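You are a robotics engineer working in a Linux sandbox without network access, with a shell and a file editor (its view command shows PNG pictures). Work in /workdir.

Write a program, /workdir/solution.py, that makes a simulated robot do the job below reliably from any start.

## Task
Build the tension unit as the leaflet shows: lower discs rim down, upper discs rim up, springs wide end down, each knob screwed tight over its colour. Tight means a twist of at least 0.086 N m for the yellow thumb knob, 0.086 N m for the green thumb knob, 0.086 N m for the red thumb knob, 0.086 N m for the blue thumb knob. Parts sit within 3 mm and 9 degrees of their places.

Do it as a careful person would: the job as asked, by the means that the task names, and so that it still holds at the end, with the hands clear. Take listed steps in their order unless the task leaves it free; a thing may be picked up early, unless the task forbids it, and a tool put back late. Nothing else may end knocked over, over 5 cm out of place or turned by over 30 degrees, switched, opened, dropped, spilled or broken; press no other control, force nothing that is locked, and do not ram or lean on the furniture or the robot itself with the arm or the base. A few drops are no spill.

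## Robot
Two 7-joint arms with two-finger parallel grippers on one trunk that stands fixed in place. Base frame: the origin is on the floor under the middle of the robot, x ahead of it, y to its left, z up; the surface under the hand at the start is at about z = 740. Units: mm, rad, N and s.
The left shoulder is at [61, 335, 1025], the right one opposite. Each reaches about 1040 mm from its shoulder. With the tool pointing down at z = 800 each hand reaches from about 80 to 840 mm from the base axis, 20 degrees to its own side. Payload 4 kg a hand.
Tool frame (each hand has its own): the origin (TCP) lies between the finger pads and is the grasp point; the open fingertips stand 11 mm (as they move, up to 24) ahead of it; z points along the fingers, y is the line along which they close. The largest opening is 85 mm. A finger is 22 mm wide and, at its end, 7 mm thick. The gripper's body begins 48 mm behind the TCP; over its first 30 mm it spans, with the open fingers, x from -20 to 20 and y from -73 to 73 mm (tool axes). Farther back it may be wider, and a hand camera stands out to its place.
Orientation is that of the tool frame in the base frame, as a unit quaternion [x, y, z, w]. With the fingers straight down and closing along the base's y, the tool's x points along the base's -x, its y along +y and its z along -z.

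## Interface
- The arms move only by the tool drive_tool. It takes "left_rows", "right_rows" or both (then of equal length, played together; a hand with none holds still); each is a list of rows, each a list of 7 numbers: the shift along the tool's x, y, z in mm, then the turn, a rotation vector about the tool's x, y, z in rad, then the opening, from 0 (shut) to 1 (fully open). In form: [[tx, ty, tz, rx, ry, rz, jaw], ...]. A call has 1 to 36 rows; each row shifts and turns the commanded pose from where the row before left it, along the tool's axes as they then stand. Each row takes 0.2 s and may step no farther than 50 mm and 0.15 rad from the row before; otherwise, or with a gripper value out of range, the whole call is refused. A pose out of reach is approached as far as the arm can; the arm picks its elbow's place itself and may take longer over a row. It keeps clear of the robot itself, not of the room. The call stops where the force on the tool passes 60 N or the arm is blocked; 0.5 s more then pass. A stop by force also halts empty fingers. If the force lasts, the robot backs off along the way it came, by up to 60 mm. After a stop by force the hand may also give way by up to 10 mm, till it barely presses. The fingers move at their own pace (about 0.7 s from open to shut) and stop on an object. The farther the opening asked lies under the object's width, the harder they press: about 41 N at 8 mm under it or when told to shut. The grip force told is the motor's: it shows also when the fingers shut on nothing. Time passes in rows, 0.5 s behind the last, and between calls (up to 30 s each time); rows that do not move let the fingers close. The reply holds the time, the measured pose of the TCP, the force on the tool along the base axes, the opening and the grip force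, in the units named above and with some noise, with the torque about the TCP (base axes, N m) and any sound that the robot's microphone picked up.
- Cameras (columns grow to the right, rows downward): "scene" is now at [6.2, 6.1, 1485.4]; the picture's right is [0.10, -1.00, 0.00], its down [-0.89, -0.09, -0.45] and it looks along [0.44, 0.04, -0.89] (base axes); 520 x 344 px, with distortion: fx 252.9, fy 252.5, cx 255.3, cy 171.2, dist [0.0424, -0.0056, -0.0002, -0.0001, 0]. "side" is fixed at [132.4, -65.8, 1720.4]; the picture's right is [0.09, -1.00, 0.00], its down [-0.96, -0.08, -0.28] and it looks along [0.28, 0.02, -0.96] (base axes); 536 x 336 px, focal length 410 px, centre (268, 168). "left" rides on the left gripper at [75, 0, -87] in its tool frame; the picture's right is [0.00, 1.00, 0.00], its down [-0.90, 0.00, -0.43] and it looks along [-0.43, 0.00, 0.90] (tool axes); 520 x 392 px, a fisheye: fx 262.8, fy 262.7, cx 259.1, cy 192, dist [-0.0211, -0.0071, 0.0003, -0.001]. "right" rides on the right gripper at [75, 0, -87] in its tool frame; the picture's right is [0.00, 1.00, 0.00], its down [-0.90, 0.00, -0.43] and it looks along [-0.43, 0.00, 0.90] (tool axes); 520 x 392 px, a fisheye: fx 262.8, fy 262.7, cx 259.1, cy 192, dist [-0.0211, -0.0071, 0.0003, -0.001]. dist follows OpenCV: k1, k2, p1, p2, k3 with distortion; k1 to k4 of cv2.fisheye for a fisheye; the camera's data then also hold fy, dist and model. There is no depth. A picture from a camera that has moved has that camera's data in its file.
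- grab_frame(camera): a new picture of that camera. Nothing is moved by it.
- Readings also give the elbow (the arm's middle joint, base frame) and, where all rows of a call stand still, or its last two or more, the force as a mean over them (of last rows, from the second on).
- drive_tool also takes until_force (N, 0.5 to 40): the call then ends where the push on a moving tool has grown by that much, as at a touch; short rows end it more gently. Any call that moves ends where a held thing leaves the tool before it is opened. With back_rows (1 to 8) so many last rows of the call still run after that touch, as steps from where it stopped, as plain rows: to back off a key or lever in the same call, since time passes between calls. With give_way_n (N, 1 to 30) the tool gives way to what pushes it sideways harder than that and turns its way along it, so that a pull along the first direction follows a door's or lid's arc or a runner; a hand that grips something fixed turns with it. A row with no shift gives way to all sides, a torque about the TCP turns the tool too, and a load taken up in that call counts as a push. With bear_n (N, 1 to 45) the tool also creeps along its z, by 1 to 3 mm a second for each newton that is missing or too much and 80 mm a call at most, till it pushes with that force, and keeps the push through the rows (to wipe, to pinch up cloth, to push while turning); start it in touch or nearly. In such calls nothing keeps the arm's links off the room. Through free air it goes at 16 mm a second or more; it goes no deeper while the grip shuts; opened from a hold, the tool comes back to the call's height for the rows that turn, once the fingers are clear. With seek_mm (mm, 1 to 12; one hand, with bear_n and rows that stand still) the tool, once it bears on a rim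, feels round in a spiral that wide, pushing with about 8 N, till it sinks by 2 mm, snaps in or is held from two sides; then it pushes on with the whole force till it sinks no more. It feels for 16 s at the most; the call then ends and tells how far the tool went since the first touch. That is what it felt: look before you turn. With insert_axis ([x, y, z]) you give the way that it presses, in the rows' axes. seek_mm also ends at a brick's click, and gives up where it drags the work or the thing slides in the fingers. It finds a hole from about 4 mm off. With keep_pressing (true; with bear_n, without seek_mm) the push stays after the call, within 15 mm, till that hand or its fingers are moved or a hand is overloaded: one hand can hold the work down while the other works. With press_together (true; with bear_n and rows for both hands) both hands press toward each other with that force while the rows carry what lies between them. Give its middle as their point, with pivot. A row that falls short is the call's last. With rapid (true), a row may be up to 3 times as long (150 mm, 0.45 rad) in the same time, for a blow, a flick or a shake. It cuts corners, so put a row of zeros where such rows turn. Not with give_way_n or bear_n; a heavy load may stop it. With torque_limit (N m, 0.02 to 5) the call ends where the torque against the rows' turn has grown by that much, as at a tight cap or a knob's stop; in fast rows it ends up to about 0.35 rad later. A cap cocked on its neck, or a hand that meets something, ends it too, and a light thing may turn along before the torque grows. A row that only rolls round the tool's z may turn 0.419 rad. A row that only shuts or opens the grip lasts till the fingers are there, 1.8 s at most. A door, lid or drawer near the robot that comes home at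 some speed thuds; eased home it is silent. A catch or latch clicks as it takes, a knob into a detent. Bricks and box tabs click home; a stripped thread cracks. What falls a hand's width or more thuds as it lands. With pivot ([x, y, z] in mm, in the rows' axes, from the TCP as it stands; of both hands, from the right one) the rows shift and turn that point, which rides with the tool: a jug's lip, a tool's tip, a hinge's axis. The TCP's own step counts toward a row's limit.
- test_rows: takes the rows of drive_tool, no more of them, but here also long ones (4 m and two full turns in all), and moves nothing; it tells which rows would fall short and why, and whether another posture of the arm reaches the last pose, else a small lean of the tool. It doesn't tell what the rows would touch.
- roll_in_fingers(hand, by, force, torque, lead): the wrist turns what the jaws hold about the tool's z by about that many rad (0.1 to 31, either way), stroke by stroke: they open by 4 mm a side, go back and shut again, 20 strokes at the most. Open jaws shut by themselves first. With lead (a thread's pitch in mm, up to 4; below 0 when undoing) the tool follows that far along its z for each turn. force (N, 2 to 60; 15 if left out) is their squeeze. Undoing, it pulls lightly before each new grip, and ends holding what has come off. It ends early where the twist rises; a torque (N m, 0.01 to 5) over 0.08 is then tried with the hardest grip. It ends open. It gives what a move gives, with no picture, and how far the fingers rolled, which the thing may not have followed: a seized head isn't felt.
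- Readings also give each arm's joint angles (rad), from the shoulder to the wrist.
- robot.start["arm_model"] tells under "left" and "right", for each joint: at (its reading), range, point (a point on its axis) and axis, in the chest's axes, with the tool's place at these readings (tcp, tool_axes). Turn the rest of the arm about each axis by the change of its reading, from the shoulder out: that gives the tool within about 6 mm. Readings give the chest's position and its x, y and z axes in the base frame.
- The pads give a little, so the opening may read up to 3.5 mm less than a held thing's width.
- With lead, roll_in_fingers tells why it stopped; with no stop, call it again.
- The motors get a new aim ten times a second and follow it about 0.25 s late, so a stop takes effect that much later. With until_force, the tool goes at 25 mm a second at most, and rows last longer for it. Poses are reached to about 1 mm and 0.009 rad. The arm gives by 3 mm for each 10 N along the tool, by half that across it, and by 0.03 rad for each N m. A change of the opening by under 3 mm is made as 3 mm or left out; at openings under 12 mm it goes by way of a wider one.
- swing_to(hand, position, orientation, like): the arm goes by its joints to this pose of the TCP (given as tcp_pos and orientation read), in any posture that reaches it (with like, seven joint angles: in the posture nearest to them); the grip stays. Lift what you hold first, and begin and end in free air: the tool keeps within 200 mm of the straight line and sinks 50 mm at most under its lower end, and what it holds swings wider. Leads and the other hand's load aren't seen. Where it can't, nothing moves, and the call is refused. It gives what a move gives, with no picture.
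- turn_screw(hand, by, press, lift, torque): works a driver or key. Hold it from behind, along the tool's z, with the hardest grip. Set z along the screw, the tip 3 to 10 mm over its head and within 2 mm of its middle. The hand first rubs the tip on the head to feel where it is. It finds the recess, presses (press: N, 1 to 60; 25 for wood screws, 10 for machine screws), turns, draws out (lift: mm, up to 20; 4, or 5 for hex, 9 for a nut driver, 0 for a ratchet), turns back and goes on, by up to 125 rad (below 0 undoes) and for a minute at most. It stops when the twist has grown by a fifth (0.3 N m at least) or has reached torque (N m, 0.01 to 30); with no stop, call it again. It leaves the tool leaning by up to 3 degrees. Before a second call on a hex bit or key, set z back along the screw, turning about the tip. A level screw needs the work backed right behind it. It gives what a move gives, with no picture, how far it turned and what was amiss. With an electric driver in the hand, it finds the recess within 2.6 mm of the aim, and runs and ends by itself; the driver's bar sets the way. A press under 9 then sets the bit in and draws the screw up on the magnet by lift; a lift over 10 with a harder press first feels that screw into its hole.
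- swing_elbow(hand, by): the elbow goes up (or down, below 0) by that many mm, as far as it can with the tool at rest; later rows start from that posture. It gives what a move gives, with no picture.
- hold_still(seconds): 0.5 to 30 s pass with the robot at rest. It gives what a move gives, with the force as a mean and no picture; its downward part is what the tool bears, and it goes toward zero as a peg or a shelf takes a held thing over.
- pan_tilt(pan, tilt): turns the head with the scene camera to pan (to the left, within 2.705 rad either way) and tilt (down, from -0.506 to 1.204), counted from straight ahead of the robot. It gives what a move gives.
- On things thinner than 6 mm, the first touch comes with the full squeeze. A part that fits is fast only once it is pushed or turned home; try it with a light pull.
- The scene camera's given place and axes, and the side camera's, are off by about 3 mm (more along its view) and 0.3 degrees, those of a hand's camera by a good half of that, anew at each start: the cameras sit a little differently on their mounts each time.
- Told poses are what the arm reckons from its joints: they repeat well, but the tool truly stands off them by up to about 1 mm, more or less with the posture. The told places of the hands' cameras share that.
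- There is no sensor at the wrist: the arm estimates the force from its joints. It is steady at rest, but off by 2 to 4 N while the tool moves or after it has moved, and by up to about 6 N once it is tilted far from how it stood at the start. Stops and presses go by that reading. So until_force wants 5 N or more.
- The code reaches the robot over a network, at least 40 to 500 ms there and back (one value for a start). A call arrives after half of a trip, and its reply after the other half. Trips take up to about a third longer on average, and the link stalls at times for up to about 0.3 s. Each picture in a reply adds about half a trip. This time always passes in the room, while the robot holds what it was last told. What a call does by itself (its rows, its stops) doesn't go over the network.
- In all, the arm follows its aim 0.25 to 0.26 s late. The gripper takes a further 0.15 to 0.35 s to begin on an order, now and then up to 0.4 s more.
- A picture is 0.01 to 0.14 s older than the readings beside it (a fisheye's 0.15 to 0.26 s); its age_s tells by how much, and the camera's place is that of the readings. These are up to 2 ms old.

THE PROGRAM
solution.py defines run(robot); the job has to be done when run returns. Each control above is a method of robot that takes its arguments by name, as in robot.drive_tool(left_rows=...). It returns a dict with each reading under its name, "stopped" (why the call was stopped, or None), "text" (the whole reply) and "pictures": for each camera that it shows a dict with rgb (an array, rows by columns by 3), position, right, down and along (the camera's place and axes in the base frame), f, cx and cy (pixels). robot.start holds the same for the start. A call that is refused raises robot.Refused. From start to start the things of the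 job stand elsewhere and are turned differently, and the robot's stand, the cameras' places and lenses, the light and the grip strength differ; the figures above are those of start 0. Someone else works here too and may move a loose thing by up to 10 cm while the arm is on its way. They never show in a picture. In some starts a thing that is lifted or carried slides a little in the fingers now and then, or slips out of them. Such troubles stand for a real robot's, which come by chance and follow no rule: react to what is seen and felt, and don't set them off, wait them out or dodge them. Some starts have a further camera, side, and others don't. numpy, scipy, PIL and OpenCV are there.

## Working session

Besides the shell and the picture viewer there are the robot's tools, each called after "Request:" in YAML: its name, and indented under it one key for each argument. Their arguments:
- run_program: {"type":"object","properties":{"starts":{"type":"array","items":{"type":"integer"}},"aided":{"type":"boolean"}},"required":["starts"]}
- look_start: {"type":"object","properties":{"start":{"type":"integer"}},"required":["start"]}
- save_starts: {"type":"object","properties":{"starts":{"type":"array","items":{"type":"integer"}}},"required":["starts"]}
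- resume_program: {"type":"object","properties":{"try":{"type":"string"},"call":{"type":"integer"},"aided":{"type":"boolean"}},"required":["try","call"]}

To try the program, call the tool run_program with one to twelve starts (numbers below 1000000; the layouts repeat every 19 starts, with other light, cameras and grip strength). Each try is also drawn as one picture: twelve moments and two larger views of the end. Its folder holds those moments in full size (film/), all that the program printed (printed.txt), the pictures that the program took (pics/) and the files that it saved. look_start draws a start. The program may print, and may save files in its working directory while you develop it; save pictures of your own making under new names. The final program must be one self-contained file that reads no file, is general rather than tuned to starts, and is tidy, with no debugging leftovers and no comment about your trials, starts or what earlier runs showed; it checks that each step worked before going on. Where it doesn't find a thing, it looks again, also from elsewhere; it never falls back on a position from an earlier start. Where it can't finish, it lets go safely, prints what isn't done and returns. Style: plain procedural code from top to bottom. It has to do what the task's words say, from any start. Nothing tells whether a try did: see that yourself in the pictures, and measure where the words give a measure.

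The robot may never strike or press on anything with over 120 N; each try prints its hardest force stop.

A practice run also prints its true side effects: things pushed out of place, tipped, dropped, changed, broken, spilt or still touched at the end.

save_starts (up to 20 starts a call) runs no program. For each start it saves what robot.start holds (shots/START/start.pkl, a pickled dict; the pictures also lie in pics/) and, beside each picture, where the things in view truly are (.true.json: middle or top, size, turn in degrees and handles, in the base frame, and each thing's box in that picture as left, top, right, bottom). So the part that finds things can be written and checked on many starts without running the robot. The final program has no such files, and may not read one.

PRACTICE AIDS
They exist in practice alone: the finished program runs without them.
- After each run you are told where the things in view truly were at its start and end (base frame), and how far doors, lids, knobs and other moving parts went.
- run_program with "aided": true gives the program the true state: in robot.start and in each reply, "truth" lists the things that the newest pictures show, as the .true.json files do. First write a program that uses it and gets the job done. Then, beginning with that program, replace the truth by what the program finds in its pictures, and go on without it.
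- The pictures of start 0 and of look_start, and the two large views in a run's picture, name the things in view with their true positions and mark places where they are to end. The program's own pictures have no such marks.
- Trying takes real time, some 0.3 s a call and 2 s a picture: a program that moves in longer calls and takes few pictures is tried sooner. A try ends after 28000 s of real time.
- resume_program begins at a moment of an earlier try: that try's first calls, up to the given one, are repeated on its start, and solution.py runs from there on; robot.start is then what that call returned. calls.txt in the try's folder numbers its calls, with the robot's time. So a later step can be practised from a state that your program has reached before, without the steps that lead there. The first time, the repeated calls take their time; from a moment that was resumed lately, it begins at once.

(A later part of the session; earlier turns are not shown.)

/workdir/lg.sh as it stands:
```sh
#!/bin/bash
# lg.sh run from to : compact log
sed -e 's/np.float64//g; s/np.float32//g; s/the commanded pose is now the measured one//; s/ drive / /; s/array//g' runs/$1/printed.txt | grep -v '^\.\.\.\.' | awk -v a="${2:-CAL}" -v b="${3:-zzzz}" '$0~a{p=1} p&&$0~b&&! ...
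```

```bash
cd /workdir; cat src/h_survey.py src/i_plan.py
```

```text
# ---------------------------------------------------------------- looking over the table

def look(job, hand):
    arm = job.arms[hand]
    return classify(make_view(take_picture(job, hand), arm.mount), arm.cast, opening(job, hand))


def photograph(job, hand, stations):
    """Pictures from stations given as (ahead of the base, aside, height, roll, pitch)."""
    pictures = []
    for ahead, aside, height, roll, pitch in stations:
        point = np.array([job.base[0] + ahead, job.base[1] + SIDE[hand] * aside, job.table + height])
        travel(job, hand, make_pose(point, wrist_yaw(hand, point, roll), pitch), jaw=FULL_OPENING, rest=1)
        pictures.append(take_picture(job, hand))
    return pictures


def find_base(job):
    """A first place for the base: from the pictures at the start, else by turning the head."""
    pictures = list(job.robot.start['pictures'].values())
    for pan in (.3, 0., .6, -.3, None):
        score, base = max((spot_base(make_view(picture)) for picture in pictures), key=lambda match: match[0])
        if score > 1:
            return base
        if pan is not None:
            job.robot.pan_tilt(pan=pan, tilt=1.)
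            pictures = [take_picture(job, 'scene')]
    raise Failed('the base is not found')


def calibrate(job, hand):
    """Learns where this arm finds the base and its own camera; returns its views of the table."""
    change_to(job, hand)
    arm = job.arms[hand]
    pictures = photograph(job, hand, CLOSE_STATIONS + WIDE_STATIONS[hand])
    matches = sorted((spot_base(make_view(picture)) for picture in pictures[:4]), key=lambda match: -match[0])
    arm.base, arm.mount = fit_base(pictures, np.median([base for _, base in matches[:3]], 0))
    print('CAL', hand, arm.base, np.degrees(arm.base[3]), arm.mount[:3], np.degrees(arm.mount[3:]))
    views = [make_view(picture, arm.mount) for picture in pictures]
    arm.cast = colour_cast(views, arm.base)
    return [classify(view, arm.cast, FULL_OPENING) for view in views]


def ring_colours(views, base):
    """The colour round each post, leftmost first."""
    rings = post_places(base)[:, None] + 14 * heading(np.linspace(0, 2 * np.pi, 24))
    shares = [top_view(views, rings, colour).mean(1) for colour in KNOBS]
    colours = [KNOBS[index] for index in np.argmax(shares, 0)]
    if len(set(colours)) < 4:
        raise Failed('the colours of the rings are not clear')
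    return colours


def map_floor(job, views, centre, radius):
    """Notes, near a centre, where the views show the bare table, a tray or some thing."""
    seen, table = top_view(views, job.grid, 'seen'), top_view(views, job.grid, 'table')
    wood = top_view(views, job.grid + TRAY * UP, 'wood')
    fresh = (seen > .9) & (np.linalg.norm(job.grid[..., :2] - centre[:2], axis=-1) < radius)
    job.relief[fresh] = np.where(table > .35, 0, np.where(wood > .35, TRAY, 25))[fresh]


def map_table_top(job):
    """The cells that lie behind the table's front edge."""
    bare = morph(morph(np.uint8(job.relief == 0), cv2.MORPH_OPEN, 3), cv2.MORPH_CLOSE, 15)
    return morph(np.maximum.accumulate(bare), cv2.MORPH_ERODE, 2) > 0


def map_tall_things(job, views):
    """Heights of the base, of bulky things beside it and of the leaflets that lean back behind it."""
    local = (job.grid - job.base[:3]) @ np.array([heading(job.base[3]), heading(job.base[3] + np.pi / 2)]).T
    ahead, aside = local[..., 0], abs(local[..., 1])
    covered = (job.relief > TRAY) & (np.max([top_view([view], job.grid, 'table') for view in views], 0) < .5)
    feet = cv2.morphologyEx(np.uint8(covered & (ahead > 55)), cv2.MORPH_OPEN, np.ones((7, 31)))
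    tall = np.minimum(2.2 * CELL * np.maximum.accumulate(feet).cumsum(0), 270)
    bulky = morph(morph(np.uint8((job.relief > TRAY) & job.top), cv2.MORPH_CLOSE, 5), cv2.MORPH_OPEN, 10)
    tall = np.maximum(tall, HOVER * bulky * (aside > 280))
    tall[(abs(ahead - 5) < 38) & (aside < 114)] = PLATE
    tall[(abs(ahead - PINS_BEHIND) < 7) & (aside < BAR_LENGTH / 2)] = PLATE + 20
    for post in post_places(job.base):
        tall[np.linalg.norm(job.grid[..., :2] - post[:2], axis=-1) < 13] = POST_TOP + 12
    return tall


def list_parts(job, views, kinds):
    corners = job.grid[0, 0], job.grid[-1, -1]
    return [part for kind in kinds for part in spot(job, views, kind, corners[0][:2], corners[1][:2])]


def survey(job):
    """Finds the base, the parts and what stands in the way; sets aside what only looks like a part."""
    job.base = find_base(job)
    views = []
    for hand in ('right', 'left'):
        views += calibrate(job, hand)
        job.base = job.arms[hand].base
    job.table = np.mean([arm.base[2] for arm in job.arms.values()]) - PLATE
    job.colours = ring_colours(views, job.base)
    job.grid = level_grid(job.base[:2] - [260, 420], job.base[:2] + [300, 480], job.table, CELL)
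    job.relief = np.zeros(job.grid.shape[:2])
    map_floor(job, views, job.base, np.inf)
    job.top = map_table_top(job)
    job.tall = map_tall_things(job, views)
    job.parts = list_parts(job, views, ('bar', 'disc', 'spring') + KNOBS)
    for kind, count in (('disc', 8), ('spring', 4), *zip(KNOBS, [1] * 4)):
        alike = [part for part in job.parts if part.kind == kind]
        trayed = [part for part in alike if part.wood > .4 and count > 1]
        alike.sort(key=lambda part: min((apart(part, other) for other in trayed), default=0) / 500 - part.score)
        for part in alike[count:]:
            forget(job, part)
            job.foreign.append(part)
    for part in job.parts: print('PART', part.kind, part.place, '%.2f' % part.score, '%.2f' % part.wood)
    for part in job.foreign: print('FOREIGN', part.kind, part.place, '%.2f' % part.score)


def search(job, hand, kind):
    """Looks over one hand's half of the table anew for a kind of part."""
    change_to(job, hand)
    arm = job.arms[hand]
    views = [classify(make_view(picture, arm.mount), arm.cast, FULL_OPENING)
             for picture in photograph(job, hand, WIDE_STATIONS[hand])]
    note(job, views[0], kind, list_parts(job, views, [kind]))


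def note(job, view, kind, found):
    """Adds the parts found, and drops known ones where the view shows bare floor."""
    known = [part for part in job.parts if part.kind == kind]
    job.parts += [part for part in found if all(apart(part, other) > 15 for other in known)]
    for part in known:
        bare = top_view([view], part.place + level_grid((-6, -6), (7, 7), 0, 3), 'floor').mean() > .9
        if bare and all(apart(part, other) > 15 for other in found):
            forget(job, part)


def forget(job, part):
    job.parts = [known for known in job.parts if known is not part]


# ---------------------------------------------------------------- choosing how to take and bring a part

def obstacles(job, part=None, post=None):
    """Heights of what is in the way, bare and with a margin, leaving out a part or a post."""
    small, tall = job.relief.copy(), job.tall.copy()
    if part is not None:
        offsets = job.grid[..., :2] - part.place[:2]
        if part.kind == 'bar':
            along = heading(part.yaw)[:2]
            offsets = offsets - np.clip(offsets @ along, -BAR_LENGTH / 2, BAR_LENGTH / 2)[..., None] * along
        small[(np.linalg.norm(offsets, axis=-1) < SHAPES[part.kind].width / 2 + 7) & (small > TRAY)] = 0
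    if post is not None:
        tall[np.linalg.norm(job.grid[..., :2] - post[:2], axis=-1) < 14] = PLATE
    heights = np.maximum(small, tall).astype(np.float32)
    return np.array([heights, cv2.dilate(heights, np.uint8(ring_kernel(0, 9, CELL) > 0))])


def crowding(job, heights, pose, width):
    """How deep the gripper would reach into obstacles and, counting less, into their margins."""
    points = pose[:3] + gripper_points(width) @ tool_axes(pose).T
    depths = job.table + heights[(slice(None), *cells_of(job, points))] - points[:, 2]
    return np.clip(depths, 0, 25).sum(1) @ [1, .15]


def usable_poses(job, hand, point, yaw, pitch):
    """The pose with that yaw, as a list that is empty where the arm cannot take it."""
    roll = (SIDE[hand] * (yaw - azimuth(hand, point))) % (2 * np.pi)
    pose = make_pose(point, wrist_yaw(hand, point, roll), pitch)
    return [pose] if .1 < roll < 5.6 and 250 < stretch(hand, pose) <= REACH else []


def all_yaws(hand, point):
    return wrist_yaw(hand, point, np.arange(.12, 5.6, .13))


def seat_of(job, hand, step):
    """Where the middle of a step's part is let go, as this arm finds it."""
    base = job.arms[hand].base
    place = base[:3] + PINS_BEHIND * heading(base[3]) if step.kind == 'bar' else post_places(base)[step.post]
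    return place + (step.height - PLATE) * UP


def delivery(job, hand, heights, step, offset, pitch):
    """The best (cost, pose) that brings a part, held at an offset in the tool, to its seat with that pitch."""
    seat = seat_of(job, hand, step)
    if abs(pitch) > step.most_pitch:
        return np.inf, None
    yaws = job.arms[hand].base[3] + np.array([-.5, .5]) * np.pi if step.kind == 'bar' else all_yaws(hand, seat)
    options = [(np.inf, None)]
    for yaw in yaws:
        for pose in usable_poses(job, hand, seat, yaw, pitch):
            pose = shifted(pose, -tool_axes(pose) @ offset)
            if stretch(hand, shifted(pose, step.drop * UP)) <= REACH + 6:
                cost = crowding(job, heights, pose, SHAPES[step.kind].width + 9) * (step.kind != 'bar')
                options.append((cost + 1.5 * abs(pose[3] - azimuth(hand, seat)), pose))
    return min(options, key=lambda option: option[0])


def grasps(job, hand, part, up):
    """All ways to take a part whose vector up should be upright: (pose, the pitch that makes it so)."""
    tilt, toward = np.arccos(np.clip(up[2], -1, 1)), np.arctan2(up[1], up[0])
    if 0 < tilt < np.pi:
        sides = [(toward, -tilt), (toward + np.pi, tilt)]
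    elif part.kind == 'bar':
        sides = [(part.yaw, 0), (part.yaw + np.pi, 0)]
    else:
        sides = [(yaw, -tilt) for yaw in all_yaws(hand, part.place)]
    pitches = np.arange(-1.2, .61, .05) if tilt else np.outer([0, .04, .08, .14, .2, .3, .4], [1, -1]).ravel()[1:]
    floor = job.table + TRAY * (part.wood > .4 and abs(up[2]) == 1) + 1
    for yaw, aligned in sides:
        for pitch in pitches:
            for pose in usable_poses(job, hand, part.place, yaw, pitch):
                axes = tool_axes(pose)
                pose = shifted(pose, (SHAPES[part.kind].depth - TIP) * axes[:, 2])
                yield shifted(pose, max(floor - lowest(pose), 0) * UP), pitch - aligned


def plan_grasps(job, hand, part, step):
    """Ways to take a part, best first. Where none brings it to its seat, it is to be set down on the way."""
    near_part, near_seat = obstacles(job, part=part), obstacles(job, post=seat_of(job, hand, step))
    up = UP if part.axis is None else part.axis * step.sense
    plans, deliveries = [], {}
    for pose, pitch in grasps(job, hand, part, up):
        offset = (part.place - pose[:3]) @ tool_axes(pose)
        if round(pitch, 3) not in deliveries:
            deliveries[round(pitch, 3)] = delivery(job, hand, near_seat, step, offset, pitch)
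        cost, goal = deliveries[round(pitch, 3)]
        if goal is None:
            cost = 60 + 100 * abs(pitch - np.clip(pitch, *SET_DOWN_PITCH))
        cost += crowding(job, near_part, pose, SHAPES[part.kind].jaw) + 1.5 * abs(pose[3] - azimuth(hand, pose))
        cost += sum(20 * angle + 10 * angle ** 2 for angle in (np.linalg.norm(pose[4:]), min(abs(pitch), 1)))
        plans.append(SimpleNamespace(cost=cost, pose=pose, pitch=pitch, offset=offset, direct=goal is not None))
    return sorted(plans, key=lambda plan: plan.cost)


def choose_hand(job, part, step):
    """The hand that does best with a part as far as it is known, and its plan."""
    options = [(plans[0].cost + 4 * (hand != job.hand) + .02 * stretch(hand, plans[0].pose), hand, plans[0])
               for hand in HANDS for plans in [plan_grasps(job, hand, part, step)] if plans]
    print('   hands', [(round(float(c), 1), h, p.direct) for c, h, p in options])
    return min(options, key=lambda option: option[0])[1:] if options else (None, None)


def free_place(job, hand, part, step):
    """A bare spot on the table that this hand reaches, and from which a hand can go on with the part."""
    room = cv2.distanceTransform(np.uint8(obstacles(job)[0] == 0), cv2.DIST_L2, 3) * CELL
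    if part.kind == 'bar':
        room = cv2.erode(room, np.ones((1, int(BAR_LENGTH / CELL) - 30)))
    seat = seat_of(job, hand, step)
    other = min(HANDS, key=lambda name: np.linalg.norm(seat - SHOULDER[name]))
    cost = np.linalg.norm(job.grid - (job.base[:3] - [110, 0, 0]), axis=-1) / 10 - np.minimum(room, 55)
    for name in (hand, other):
        cost += np.maximum(np.linalg.norm(job.grid[..., :2] - SHOULDER[name][:2], axis=-1) - 660, 0)
    return job.grid[np.unravel_index(cost.argmin(), cost.shape)]
```

```bash
cd /workdir; cat src/j_act.py src/k_main.py; cat dev/harness.py; cat dev/lib.py; cat dev/ed.py
```

```text
# ---------------------------------------------------------------- handling parts

def inspect(job, hand, part, plan):
    """Looks at a part from two places and measures it; returns whether it is there as expected."""
    shape = SHAPES[part.kind]
    hover = over(job, plan.pose)
    heights = obstacles(job)
    forward, sideways = heading(hover[3]), heading(hover[3] + np.pi / 2)
    asides = [shifted(hover, by) for by in (65 * forward, 60 * sideways, -60 * sideways)]
    costs = [crowding(job, heights, shifted(pose, -30 * UP), shape.jaw) + max(stretch(hand, pose) - REACH, 0)
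             + max(pose[0] - job.base[0] - 20, 0) / 5 + 3 * index for index, pose in enumerate(asides)]
    views = []
    for pose in (asides[np.argmin(costs)], hover):
        travel(job, hand, pose, jaw=shape.jaw, rest=1)
        views.append(look(job, hand))
        found = spot(job, views[-1:], part.kind, part.place[:2] - 140, part.place[:2] + 140)
        nearest = min(found, key=lambda other: apart(part, other), default=None)
        print('   near', None if nearest is None else (nearest.place - part.place, round(float(nearest.score), 2)))
        if nearest is None or apart(part, nearest) > 15:
            forget(job, part)
            note(job, views[-1], part.kind, found)
            return False
    part.place, part.wood = nearest.place, nearest.wood
    map_floor(job, views, part.place, 120)
    if part.kind == 'bar':
        part.yaw = nearest.yaw
    if (measure_bar if part.kind == 'bar' else measure_round)(views, part, job.table):
        return True
    job.doubts.append(part.place)
    return False


def holds(job, hand, kind):
    return job.arms[hand].jaw == 0 and abs(opening(job, hand) - SHAPES[kind].width + 1) < 4.5


def lower_gently(job, hand, goal, force):
    """Lowers the hand until it is at the goal or touches something; returns how far it stays above."""
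    for _ in range(3):
        before = job.arms[hand].pose[2]
        if move(job, hand, goal, step=5, until_force=force) or before - job.arms[hand].pose[2] < 2.5:
            break
    return measured(job, hand)[0][2] - goal[2]


def pick_up(job, hand, part, plan):
    """Takes a part; returns whether the fingers hold it."""
    near = shifted(plan.pose, max(job.table + 32 - lowest(plan.pose), part.place[2] + 16 - lowest(plan.pose)) * UP)
    if not move(job, hand, *way_to(job, hand, plan.pose), near, jaw=SHAPES[part.kind].jaw):
        return False
    if not move(job, hand, plan.pose, step=5, until_force=12):
        short = job.arms[hand].pose[2] - plan.pose[2]
        if short > 3:
            return False
        move(job, hand, shifted(plan.pose, (short + 1) * UP))
    plan.offset = (part.place - job.arms[hand].pose[:3]) @ tool_axes(plan.pose)
    set_jaw(job, hand, 0)
    return holds(job, hand, part.kind)


def let_go(job, hand, kind):
    set_jaw(job, hand, SHAPES[kind].width + 8)


def set_down(job, hand, part, step, plan):
    """Stands a held part on a bare spot, as nearly the right way up as the hand can turn it."""
    place = free_place(job, hand, part, step)
    pitch = np.clip(plan.pitch, *SET_DOWN_PITCH)
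    heights, options = obstacles(job), []
    shape = SHAPES[part.kind]
    rest = abs(np.cos(plan.pitch - pitch)) * shape.height / 2 + abs(np.sin(plan.pitch - pitch)) * shape.width / 2
    for yaw in ([-np.pi / 2, np.pi / 2] if part.kind == 'bar' else all_yaws(hand, place)):
        for pose in usable_poses(job, hand, place + rest * UP, yaw, pitch):
            pose = shifted(pose, -tool_axes(pose) @ plan.offset)
            pose = shifted(pose, max(job.table + 1 - lowest(pose), 0) * UP)
            options.append((crowding(job, heights, pose, shape.jaw) + abs(pose[3] - azimuth(hand, place)), pose))
    goal = min(options, key=lambda option: option[0])[1]
    move(job, hand, *way_to(job, hand, goal), shifted(goal, 35 * UP))
    if holds(job, hand, part.kind):
        lower_gently(job, hand, goal, 8)
    let_go(job, hand, part.kind)
    part.place, part.axis, part.yaw, part.wood = place + rest * UP, None, np.pi / 2, 0


def feel_for_hole(job, hand):
    """Lets the robot feel round until the held part sinks onto the post, then sets the tool straight again."""
    pose = job.arms[hand].pose
    drive(job, hand, [[0] * 6] * 2, bear_n=8, seek_mm=5, insert_axis=[float(v) for v in -tool_axes(pose)[2]])
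    move(job, hand, np.r_[job.arms[hand].pose[:3], pose[3:]])


def thread_on(job, hand, step, goal):
    """Lowers a held bar, disc or spring over its pins or post; returns whether it went down."""
    if lower_gently(job, hand, goal, 8) < step.drop - 14:
        return True
    if step.kind == 'bar':
        for along in (2, -2, 4, -4, 6, -6):
            aim = shifted(goal, along * heading(goal[3]))
            move(job, hand, shifted(job.arms[hand].pose, 4 * UP), at_height(aim, job.arms[hand].pose[2] + 4))
            if not holds(job, hand, 'bar'):
                return False
            if lower_gently(job, hand, aim, 8) < step.drop - 14:
                return True
        return False
    feel_for_hole(job, hand)
    return job.arms[hand].pose[2] - goal[2] < step.drop - 14


def roll_to(job, hand, joint, lead=0., **options):
    """Rolls the wrist to that angle, following a thread's lead."""
    count = int(abs(joint - last_joint(job, hand)) / .41) + 1
    angle = (joint - last_joint(job, hand)) / count
    drive(job, hand, [[0, 0, lead * angle / (2 * np.pi), 0, 0, angle]] * count, **options)


def start_thread(job, hand, goal):
    """Turns a held knob onto its post; returns whether a light pull shows that the thread has caught."""
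    arm = job.arms[hand]
    for attempt in range(3):
        move(job, hand, np.r_[goal[:2], goal[2] + 5, arm.pose[3], goal[4:]])
        roll_to(job, hand, -2.4)
        lower_gently(job, hand, shifted(arm.pose, -13 * UP), 8)
        if attempt or arm.pose[2] > goal[2] + 2:
            feel_for_hole(job, hand)
        drive(job, hand, [[0, 0, 1.5, 0, 0, 0]])
        roll_to(job, hand, 2.4, THREAD_PITCH, torque_limit=.4)
        seated, level = arm.pose, measured(job, hand)[0][2]
        drive(job, hand, [[*(2 * UP @ arm.axes), 0, 0, 0]] * 3)
        if not holds(job, hand, 'knob'):
            return False
        if measured(job, hand)[0][2] - level < 2:
            move(job, hand, at_height(seated, level))
            return True
    return False


def screw_tight(job, hand, goal):
    """Turns a started knob until the twist has twice risen to the tight one; returns whether it did."""
    level, turns, stops = measured(job, hand)[0][2], 0, 0
    let_go(job, hand, 'knob')
    while turns < 2 * THREAD_TURNS and stops < 2:
        roll_to(job, hand, 0)
        move(job, hand, np.r_[goal[:2], level - THREAD_PITCH * min(turns, THREAD_TURNS), job.arms[hand].pose[3], goal[4:]])
        job.reading = job.robot.roll_in_fingers(hand=hand, by=4 * np.pi, lead=THREAD_PITCH, torque=TWIST)
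        assume_commanded(job, hand, *measured(job, hand))
        rolled = float(job.reading['fingers rolled'])
        turns += rolled / (2 * np.pi)
        stops = 0 if not job.reading['stopped'] else stops + 1 if rolled < 1 else 1
        print('   turns', turns, stops)
    return stops == 2


def bring_home(job, hand, step, plan):
    """Carries a held part to its seat and fits it; returns whether that worked."""
    heights = obstacles(job, post=seat_of(job, hand, step))
    goal = delivery(job, hand, heights, step, plan.offset, plan.pitch)[1]
    if goal is None:
        return False
    if not move(job, hand, *way_to(job, hand, goal), shifted(goal, step.drop * UP)) or not holds(job, hand, step.kind):
        return False
    job.hook(job, hand, 'over')
    if step.kind in KNOBS:
        return start_thread(job, hand, goal) and screw_tight(job, hand, goal)
    if not thread_on(job, hand, step, goal) or not holds(job, hand, step.kind):
        return False
    let_go(job, hand, step.kind)
    return True
# ---------------------------------------------------------------- the job

def make_steps(colours):
    """The leaflet's steps. A part is let go with its middle at height, after a slow way down of drop."""
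    def step(name, kind, post, height, drop, most_pitch, sense=1):
        return SimpleNamespace(name=name, kind=kind, post=post, height=height, drop=drop, most_pitch=most_pitch, sense=sense)

    steps = [step('eyelet bar', 'bar', None, 33.5, 22, .45)]
    steps += [step(f'lower disc at {colour}', 'disc', post, 38, 37, .45) for post, colour in enumerate(colours)]
    steps += [step(f'upper disc at {colour}', 'disc', post, 46, 29, .45, -1) for post, colour in enumerate(colours)]
    steps += [step(f'spring at {colour}', 'spring', post, 54, 28, .8) for post, colour in enumerate(colours)]
    return steps + [step(f'{colour} knob', colour, post, 72, 10, .09) for post, colour in enumerate(colours)]


def doubts(job, part):
    """How often a part at this place could not be measured or taken."""
    return sum(np.linalg.norm(place[:2] - part.place[:2]) < 12 for place in job.doubts)


def next_part(job, step):
    """The known part that suits a step best; where there is none, the table is searched again."""
    def suits(part):
        return part.axis is None or part.kind != 'disc' or part.axis[2] * step.sense > 0

    for hand in (job.hand, 'left' if job.hand == 'right' else 'right'):
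        if not any(part.kind == step.kind and doubts(job, part) != 2 for part in job.parts):
            search(job, hand, step.kind)
    alike = [part for part in job.parts if part.kind == step.kind]
    if not alike:
        raise Failed('the part is not found')
    return min(alike, key=lambda part: (doubts(job, part), not suits(part), abs(part.place[1] - job.base[1])))


def do_step(job, step):
    for _ in range(16):
        part = next_part(job, step)
        hand, plan = choose_hand(job, part, step)
        if hand is None:
            forget(job, part)
            continue
        change_to(job, hand)
        if not inspect(job, hand, part, plan) or (part.kind == 'disc' and next_part(job, step) is not part):
            continue
        plans = plan_grasps(job, hand, part, step)
        if not plans:
            continue
        plan = plans[0]
        print('   plan', plan)
        if pick_up(job, hand, part, plan):
            job.hook(job, hand, 'picked')
            if bring_home(job, hand, step, plan):
                forget(job, part)
                return
            if holds(job, hand, part.kind):
                set_down(job, hand, part, step, plan)
            else:
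                print('LOST', job.arms[hand].pose)
                job.hook(job, hand, 'lost')
                part.place, part.axis = np.r_[job.arms[hand].pose[:2], job.table + 10], None
        else:
            print('MISSED')
            job.doubts.append(part.place)
            set_jaw(job, hand, SHAPES[part.kind].jaw)
    raise Failed('it did not work in many attempts')


def run(robot):
    job = SimpleNamespace(robot=robot, reading=robot.start, table=NOMINAL_TABLE, hand=None, arms={}, parts=[], foreign=[], doubts=[])
    job.hook = getattr(robot, 'hook')
    for hand in HANDS:
        job.arms[hand] = SimpleNamespace(jaw=FULL_OPENING)
        assume_commanded(job, hand, *measured(job, hand))
    try:
        survey(job)
        for step in make_steps(job.colours):
            print('STEP', step.name)
            do_step(job, step)
        print('ALL DONE')
    except Failed as trouble:
        print('Not done:', trouble)
    for hand in HANDS:
        park(job, hand)


# ---- dev harness
import time as _time
np.set_printoptions(suppress=True, precision=2, linewidth=200)
class _Spy:
    def __init__(s, robot):
        s._r = robot; s.start = robot.start; s.Refused = robot.Refused; s.n = 0; s.truth = []
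    def hook(s, job, hand, tag):
        if tag in ('over', 'lost'): print('   hook', tag); s.grab_frame(camera=hand)
        if tag == 'lost': s.grab_frame(camera='scene')
    def __getattr__(s, name):
        f = getattr(s._r, name)
        def call(**kw):
            r = f(**kw); s.n += 1
            if 'truth' in r: s.truth = r['truth']
            if name == 'grab_frame':
                print('   #%d pic %s t=%s' % (s.n, kw['camera'], r.get('t'))); return r
            h = kw.get('hand') or ('left' if 'left_rows' in kw else 'right')
            extra = [l for l in r['text'].split('\n') if not l.startswith(('t:', 'left', 'right', 'chest', 'head', 'truth'))]
            if h + '_tcp_pos' not in r: print('   #%d' % s.n, name, r['text']); return r
            R = Rotation.from_quat(r[h + '_orientation']).as_matrix()
            print('   #%d t=%.1f %s %s n=%d %s' % (s.n, r['t'], name[:5], h[0], len(kw.get(h + '_rows', [])), {k: v for k, v in kw.items() if 'rows' not in k and k != 'hand'} or ''),
                  r[h + '_tcp_pos'], 'yaw %.3f z(%.3f %.3f)' % (np.arctan2(-R[0, 1], R[1, 1]), R[0, 2], R[1, 2]), 'op', r[h + '_opening'], 'g', r[h + '_grip_force'],
                  'F', r[h + '_wrist_force'], 'Tz', r[h + '_ft_torque'][2], 'q7', r[h + '_joint angles'][6], [e[:110] for e in extra] or '')
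            return r
        return call
_run = run
def run(robot):
    try: _run(_Spy(robot))
    except Exception:
        import traceback; print('CRASH', traceback.format_exc())
    print('cpu', round(_time.process_time(), 1)); print(('.' * 100 + '\n') * 22)
import sys,json,glob,pickle,time,os
import numpy as np, cv2
np.set_printoptions(suppress=True,precision=2,linewidth=200)
def src(*names):
    g={}
    for n in sorted(glob.glob('/workdir/src/*.py')):
        if not names or os.path.basename(n)[0] in names: exec(compile(open(n).read(),n,'exec'),g)
    return g
def loadpic(f):
    p=json.load(open(f[:-4]+'.json')); p['rgb']=cv2.imread(f)[...,::-1].copy(); return p
def pics(run):
    "number -> (camera, picture)"
    return {int(os.path.basename(f).split('_')[0]):(os.path.basename(f).split('_')[1][:-4],f) for f in sorted(glob.glob(f'/workdir/runs/{run}/pics/*.png')) if not os.path.basename(f).startswith('000')}
def tile(ims,n,path='/workdir/v/a.png',width=1760):
    ims=[np.clip(i,0,255).astype(np.uint8) for i in ims]; ims=[cv2.cvtColor(i,cv2.COLOR_GRAY2BGR) if i.ndim==2 else i for i in ims]
    H=max(i.shape[0] for i in ims);W=max(i.shape[1] for i in ims)
    ims=[cv2.copyMakeBorder(i,0,H-i.shape[0]+2,0,W-i.shape[1]+2,0) for i in ims]
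    while len(ims)%n: ims.append(ims[0]*0)
    im=np.vstack([np.hstack(ims[i:i+n]) for i in range(0,len(ims),n)])
    k=width/im.shape[1]; cv2.imwrite(path,cv2.resize(im,None,fx=k,fy=k,interpolation=cv2.INTER_CUBIC if k>1 else cv2.INTER_AREA))
def label(im,t):
    im=np.ascontiguousarray(np.clip(im,0,255).astype(np.uint8)); cv2.putText(im,str(t),(3,14),0,.45,(0,255,255),1); return im
def load014(s,g):
    "list of (entry, view) with calibrated views"
    P=pics(f'014_start{s}'); L=json.load(open(f'/workdir/runs/014_start{s}/log.json')); out=[]; bases={}
    for h in ('left','right'):
        ps=[loadpic(P[n][1]) for n in P if P[n][0]==h]
        c=[l for l in L if l['tag']=='cal' and l['hand']==h][0]
        b,m=g['fit_base'](ps[:8],np.array(c['base'])); bases[h]=b
        es=[dict(tag='cal',hand=h,jaw=85,thing=None)]*5+[l for l in L if l['tag']!='cal' and l['hand']==h]
        assert len(es)==len(ps)
        out+=[(e,g['make_view'](p,m)) for e,p in zip(es,ps)]
    return out,bases
import re
def loadrun(run,g):
    "entries: dict(step, call, hand, op, file, tag) in order, and per-hand (base, mount, cast)"
    P=pics(run); order=sorted(P); E=[]; step='survey'; op={'left':85,'right':85}; tag=None; cal={}
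    for l in open(f'/workdir/runs/{run}/printed.txt'):
        if l.startswith('STEP'): step=l[5:].strip()
        if l.startswith('   hook'): tag=l.split()[1]
        m=re.match(r'\s+#(\d+) t=\S+ \S+ ([lr]) .* op (\S+)',l)
        if m: op[{'l':'left','r':'right'}[m[2]]]=float(m[3]); tag=None
        m=re.match(r'\s+#(\d+) pic (\S+)',l)
        if m:
            n=order[len(E)]; assert P[n][0]==m[2],(n,l)
            E.append(dict(step=step,call=int(m[1]),hand=m[2],op=op.get(m[2]),file=P[n][1],tag=tag))
    f=f'/workdir/dev/cal_{run}.pkl'
    if os.path.exists(f): return E,pickle.load(open(f,'rb'))
    for h in ('left','right'):
        ps=[loadpic(e['file']) for e in E if e['step']=='survey' and e['hand']==h]
        ms=sorted((g['spot_base'](g['make_view'](p)) for p in ps[:4]),key=lambda m:-m[0])
        b,m=g['fit_base'](ps,np.median([b for _,b in ms[:3]],0))
        cal[h]=(b,m,g['colour_cast']([g['make_view'](p,m) for p in ps],b))
    pickle.dump(cal,open(f,'wb'))
    return E,cal
def getview(e,cal,g):
    b,m,c=cal[e['hand']]
    return g['classify'](g['make_view'](loadpic(e['file']),m),c,e['op'])
def crop(v,g,p,r=22,n=200,img=None):
    px=g['project'](v,p); size=r*v.focal[0]/np.linalg.norm(p-v.origin); st=np.linspace(-size,size,n)
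    return g['sample'](v.rgb if img is None else img,np.stack(np.meshgrid(st,st),-1)+px)
def sub(f,a,b,n=1):
    f='/workdir/src/'+f if '/' not in f else f
    s=open(f).read(); assert s.count(a)>=1,(f,a); open(f,'w').write(s.replace(a,b) if n==0 else s.replace(a,b,n))
def repl(f,start,end,new):
    "replace from the line starting with start up to (not including) end"
    f='/workdir/src/'+f
    s=open(f).read(); a=s.index(start); b=s.index(end,a+1) if end else len(s); open(f,'w').write(s[:a]+new+s[b:])
```

```bash
cd /workdir; W=170 ./lg.sh 016_start1 CAL "STEP" | grep -v '#'; W=170 ./lg.sh 016_start1 "STEP upper disc at blue" | head -90
```

```text
CAL right [517.18  90.68 767.85  -0.  ] -0.010130361385240084 [ 0.25  0.4  -1.12] [ 0.13 -0.08  0.14]
CAL left [517.58  89.86 768.1   -0.  ] -0.04277153966894284 [-0.12 -1.4  -2.17] [-0.09 -0.13  0.09]
PART bar [405.58 141.86 744.98] 0.94 0.00
PART disc [397.58 305.86 758.98] 0.84 0.89
PART disc [401.58 359.86 758.98] 0.79 0.65
PART disc [447.58 301.86 758.98] 0.85 0.93
PART disc [451.58 355.86 758.98] 0.85 0.74
PART disc [475.58 441.86 758.98] 0.90 0.00
PART disc [499.58 299.86 758.98] 0.85 0.95
PART disc [505.58 351.86 758.98] 0.80 0.73
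PART disc [551.58 295.86 758.98] 0.85 0.77
PART spring [ 405.58 -114.14  751.98] 0.90 0.90
PART spring [ 457.58 -116.14  751.98] 0.89 0.89
PART spring [ 511.58 -116.14  751.98] 0.90 0.90
PART spring [ 561.58 -118.14  751.98] 0.89 0.88
PART yellow [ 509.58 -164.14  751.98] 0.90 0.90
PART green [353.58  -0.14 751.98] 0.87 0.00
PART red [ 633.58 -162.14  751.98] 0.69 0.05
PART blue [ 457.58 -164.14  751.98] 0.82 0.79
FOREIGN disc [559.58 349.86 758.98] 0.71
FOREIGN disc [475.58 499.86 758.98] 0.89
FOREIGN spring [ 767.58 -204.14  751.98] 0.84
FOREIGN spring [555.58 435.86 751.98] 0.91
FOREIGN spring [555.58 495.86 751.98] 0.94
FOREIGN spring [515.58 559.86 751.98] 0.91
FOREIGN spring [553.58 565.86 751.98] 0.92
FOREIGN spring [533.58 559.86 751.98] 0.89
FOREIGN spring [649.58 507.86 751.98] 0.74
FOREIGN spring [491.58 565.86 751.98] 0.82
FOREIGN spring [705.58 563.86 751.98] 0.82
STEP upper disc at blue
   hands [(12.6, 'left', True)]
   #121 t=242.4 l n=16  [509.0, 497.9, 853.7] yaw 1.027 z(-0.002 -0.001) op 36.0 g 0.0 F [0.4, 0.2, -1.4] Tz 0.16 q7 2.135 
   #122 pic left t=None
   near (([2., 2., 0.]), 0.92)
   #123 t=244.4 l n=3  [475.4, 441.8, 853.9] yaw 1.024 z(-0.003 0.001) op 36.0 g 0.2 F [0.0, 0.5, -1.9] Tz 0.09 q7 2.019 
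   #124 pic left t=None
   near (([0., 0., 0.]), 0.93)
   costs [(33.1, 1.0, 746)]
   rim -0.0106983185 5.0 746.0519279525065
   fit disc [477.97 445.99 747.85] [0. 0. 1.] misfit 0.080 moved [  2.39   4.13 -11.12]
   plan namespace(cost=(263.8647242076823), pose=([484.6 , 461.4 , 759.92,   1.16,  -0.47,  -1.1 ]), pitch=(1.9415926535897932), offset=([-5.17,  0.  , 20.01]), direct=Fa
   #125 t=249.2 l n=14  [488.4, 462.6, 822.3] yaw 1.183 z(-0.325 -0.794) op 36.0 g 0.0 F [-1.8, 0.9, 1.6] Tz 0.33 q7 2.361 ['stops so far: 1, the hardest at 66 N', 'stopp
MISSED
   #126 t=250.2 l n=1  [488.3, 462.5, 825.8] yaw 1.179 z(-0.330 -0.806) op 36.0 g 0.2 F [-0.9, -0.7, 5.0] Tz 0.21 q7 2.367 ['stops so far: 1, the hardest at 66 N']
   hands [(277.5, 'left', False), (283.7, 'right', False)]
   #127 t=252.7 l n=6  [429.9, 485.5, 850.1] yaw 1.162 z(-0.372 -0.866) op 36.0 g 0.1 F [-1.6, -0.4, 0.6] Tz 0.37 q7 2.416 ['stops so far: 1, the hardest at 66 N']
   #128 pic left t=None
   near None
   #129 t=258.1 l n=20  [516.6, 132.7, 989.1] yaw -0.224 z(-0.007 -0.025) op 85.2 g 0.1 F [-0.7, 1.9, -0.4] Tz 0.14 q7 2.562 ['stops so far: 1, the hardest at 66 N']
   #130 pic left t=None
   #131 t=260.8 l n=7  [497.7, 290.1, 979.9] yaw 0.106 z(0.004 0.000) op 85.2 g 0.0 F [-0.4, 0.0, -1.3] Tz 0.12 q7 2.557 ['stops so far: 1, the hardest at 66 N']
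   #132 pic left t=None
   #133 t=263.2 l n=6  [407.4, 370.2, 979.8] yaw 0.303 z(0.002 0.000) op 85.2 g 0.2 F [-0.7, -0.3, 0.0] Tz -0.04 q7 2.672 ['stops so far: 1, the hardest at 66 N']
   #134 pic left t=None
   #135 t=266.0 l n=8  [407.5, 149.9, 979.7] yaw -0.283 z(-0.002 0.000) op 85.2 g 0.0 F [-0.8, 0.3, -0.5] Tz 0.14 q7 2.524 ['stops so far: 1, the hardest at 66 N']
   #136 pic left t=None
   hands [(9.8, 'left', True)]
   #137 t=270.2 l n=11  [535.6, 466.4, 853.2] yaw 0.376 z(-0.001 0.004) op 36.4 g 0.0 F [-0.7, 0.6, -0.9] Tz -0.02 q7 2.601 ['stops so far: 1, the hardest at 66 N']
   #138 pic left t=None
   near (([2., 2., 0.]), 0.9)
   #139 t=272.1 l n=3  [475.5, 441.4, 854.0] yaw 0.376 z(-0.001 0.004) op 36.4 g 0.1 F [1.9, 0.6, -0.9] Tz 0.04 q7 2.541 ['stops so far: 1, the hardest at 66 N']
   #140 pic left t=None
   near (([0., 2., 0.]), 0.93)
   costs [(30.8, 1.0, 746)]
   rim -0.015161991 4.5 746.0554461862166
   fit disc [478.81 445.56 747.86] [0. 0. 1.] misfit 0.074 moved [  3.23   1.7  -11.12]
   plan namespace(cost=(263.8647944032115), pose=([485.46, 460.96, 759.92,   1.16,  -0.48,  -1.1 ]), pitch=(1.9415926535897932), offset=([-5.17,  0.  , 20.01]), direct=Fa
   #141 t=277.3 l n=16  [489.7, 462.6, 823.3] yaw 1.183 z(-0.322 -0.795) op 36.4 g 0.0 F [-0.6, 1.8, 2.7] Tz 0.17 q7 2.365 ['stops so far: 2, the hardest at 67 N', 'stopp
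MISSED
   #142 t=278.3 l n=1  [489.3, 461.9, 823.9] yaw 1.178 z(-0.330 -0.809) op 36.4 g 0.0 F [-0.3, 1.3, 2.6] Tz 0.18 q7 2.37 ['stops so far: 2, the hardest at 67 N']
   #143 t=283.1 l n=20  [518.1, 134.1, 991.9] yaw -0.220 z(-0.018 -0.036) op 84.8 g 0.1 F [2.3, 1.3, -1.1] Tz 0.12 q7 2.583 ['stops so far: 2, the hardest at 67 N']
   #144 pic left t=None
   #145 t=285.7 l n=7  [497.7, 290.5, 979.9] yaw 0.098 z(0.004 0.002) op 84.8 g 0.1 F [-0.5, -1.3, -0.1] Tz 0.04 q7 2.576 ['stops so far: 2, the hardest at 67 N']
   #146 pic left t=None
   #147 t=288.1 l n=6  [408.1, 370.0, 979.5] yaw 0.299 z(0.001 -0.004) op 84.8 g 0.2 F [-0.5, 1.5, -0.9] Tz 0.07 q7 2.691 ['stops so far: 2, the hardest at 67 N']
   #148 pic left t=None
   #149 t=291.0 l n=8  [407.7, 150.0, 979.6] yaw -0.283 z(-0.000 -0.002) op 84.8 g 0.0 F [-0.2, 2.2, -1.1] Tz 0.09 q7 2.536 ['stops so far: 2, the hardest at 67 N']
   #150 pic left t=None
   #151 t=295.9 l n=16  [290.9, 590.2, 1009.5] yaw 1.443 z(0.005 0.004) op 84.8 g 0.0 F [-1.2, 0.2, 0.4] Tz 0.05 q7 2.464 ['stops so far: 2, the hardest at 67 N']
   #152 t=300.7 r n=20  [416.6, 29.9, 978.4] yaw 0.592 z(-0.001 -0.002) op 85.2 g 0.1 F [-1.6, -0.7, -0.9] Tz 0.02 q7 2.377 ['stops so far: 2, the hardest at 67 N']
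   #153 pic right t=None
   #154 t=303.5 r n=8  [522.4, -149.6, 979.3] yaw 0.180 z(-0.002 -0.002) op 85.2 g 0.1 F [-1.4, 0.7, -0.6] Tz -0.05 q7 2.396 ['stops so far: 2, the hardest at 67 N']
   #155 pic right t=None
   #156 t=305.9 r n=6  [427.0, -130.2, 979.4] yaw 0.303 z(-0.000 0.002) op 85.2 g 0.2 F [-0.2, 0.0, -0.1] Tz -0.1 q7 2.34 ['stops so far: 2, the hardest at 67 N']
   #157 pic right t=None
   hands [(38.1, 'left', True), (31.5, 'right', True)]
   #158 t=311.7 r n=19  [508.7, -100.3, 854.2] yaw -1.624 z(-0.012 -0.141) op 36.4 g 0.1 F [-1.8, -1.7, 0.1] Tz 0.01 q7 0.595 ['stops so far: 2, the hardest at 67 N']
   #159 pic right t=None
   near (([6., 6., 0.]), 0.66)
   #160 t=313.6 r n=3  [510.9, -34.8, 855.0] yaw -1.618 z(-0.007 -0.137) op 36.4 g 0.0 F [-1.4, -0.4, 0.0] Tz 0.01 q7 0.543 ['stops so far: 2, the hardest at 67 N']
   #161 pic right t=None
   near None
   #162 t=319.1 r n=21  [417.4, 29.7, 980.4] yaw 0.599 z(0.002 0.001) op 85.2 g 0.1 F [-0.1, -0.6, -0.5] Tz 0.0 q7 2.384 ['stops so far: 2, the hardest at 67 N']
   #163 pic right t=None
   #164 t=322.0 r n=8  [522.6, -150.9, 979.8] yaw 0.176 z(0.002 0.002) op 85.2 g 0.2 F [-2.3, -0.5, -1.1] Tz 0.04 q7 2.393 ['stops so far: 2, the hardest at 67 N']
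   #165 pic right t=None
   #166 t=324.4 r n=6  [427.5, -129.7, 979.5] yaw 0.301 z(0.004 0.001) op 85.2 g 0.0 F [-0.9, -0.5, -1.4] Tz 0.02 q7 2.335 ['stops so far: 2, the hardest at 67 N']
   #167 pic right t=None
   hands [(38.1, 'left', True), (31.5, 'right', True)]
   #168 t=330.3 r n=19  [508.4, -100.7, 854.7] yaw -1.619 z(-0.003 -0.144) op 36.4 g 0.1 F [-1.5, 0.1, 0.5] Tz -0.01 q7 0.586 ['stops so far: 2, the hardest at 67 N']
   #169 pic right t=None
   near (([6., 6., 0.]), 0.66)
   #170 t=332.4 r n=3  [511.0, -35.2, 855.3] yaw -1.616 z(-0.007 -0.137) op 36.4 g 0.1 F [0.0, -0.7, -1.0] Tz 0.01 q7 0.543 ['stops so far: 2, the hardest at 67 N']
   #171 pic right t=None
   near None
   #172 t=337.8 r n=21  [418.5, 30.5, 979.9] yaw 0.590 z(-0.002 -0.001) op 85.2 g 0.0 F [-1.8, -0.4, -1.2] Tz -0.02 q7 2.388 ['stops so far: 2, the hardest at 67 N']
   #173 pic right t=None
   #174 t=340.7 r n=8  [522.9, -150.1, 979.9] yaw 0.180 z(-0.004 -0.000) op 85.2 g 0.1 F [-1.1, -1.4, -0.5] Tz -0.02 q7 2.403 ['stops so far: 2, the hardest at 67 N']
   #175 pic right t=None
   #176 t=343.1 r n=6  [427.5, -130.0, 979.9] yaw 0.301 z(0.001 -0.004) op 85.2 g 0.1 F [-0.3, 0.3, 0.4] Tz 0.1 q7 2.328 ['stops so far: 2, the hardest at 67 N']
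   #177 pic right t=None
   hands [(38.1, 'left', True), (31.5, 'right', True)]
   #178 t=349.0 r n=19  [508.8, -100.1, 854.8] yaw -1.620 z(-0.008 -0.137) op 36.4 g 0.1 F [-1.4, 0.3, 0.3] Tz 0.04 q7 0.604 ['stops so far: 2, the hardest at 67 N']
   #179 pic right t=None
   near (([6., 6., 0.]), 0.67)
   #180 t=351.0 r n=3  [511.3, -34.9, 854.9] yaw -1.621 z(-0.009 -0.138) op 36.4 g 0.0 F [-1.2, -0.8, -1.0] Tz -0.04 q7 0.55 ['stops so far: 2, the hardest at 67 N']
   #181 pic right t=None
   near None
   #182 t=356.5 r n=21  [418.1, 29.8, 979.9] yaw 0.590 z(0.003 0.003) op 84.8 g 0.0 F [-0.3, -0.8, -2.4] Tz -0.07 q7 2.384 ['stops so far: 2, the hardest at 67 N']
```

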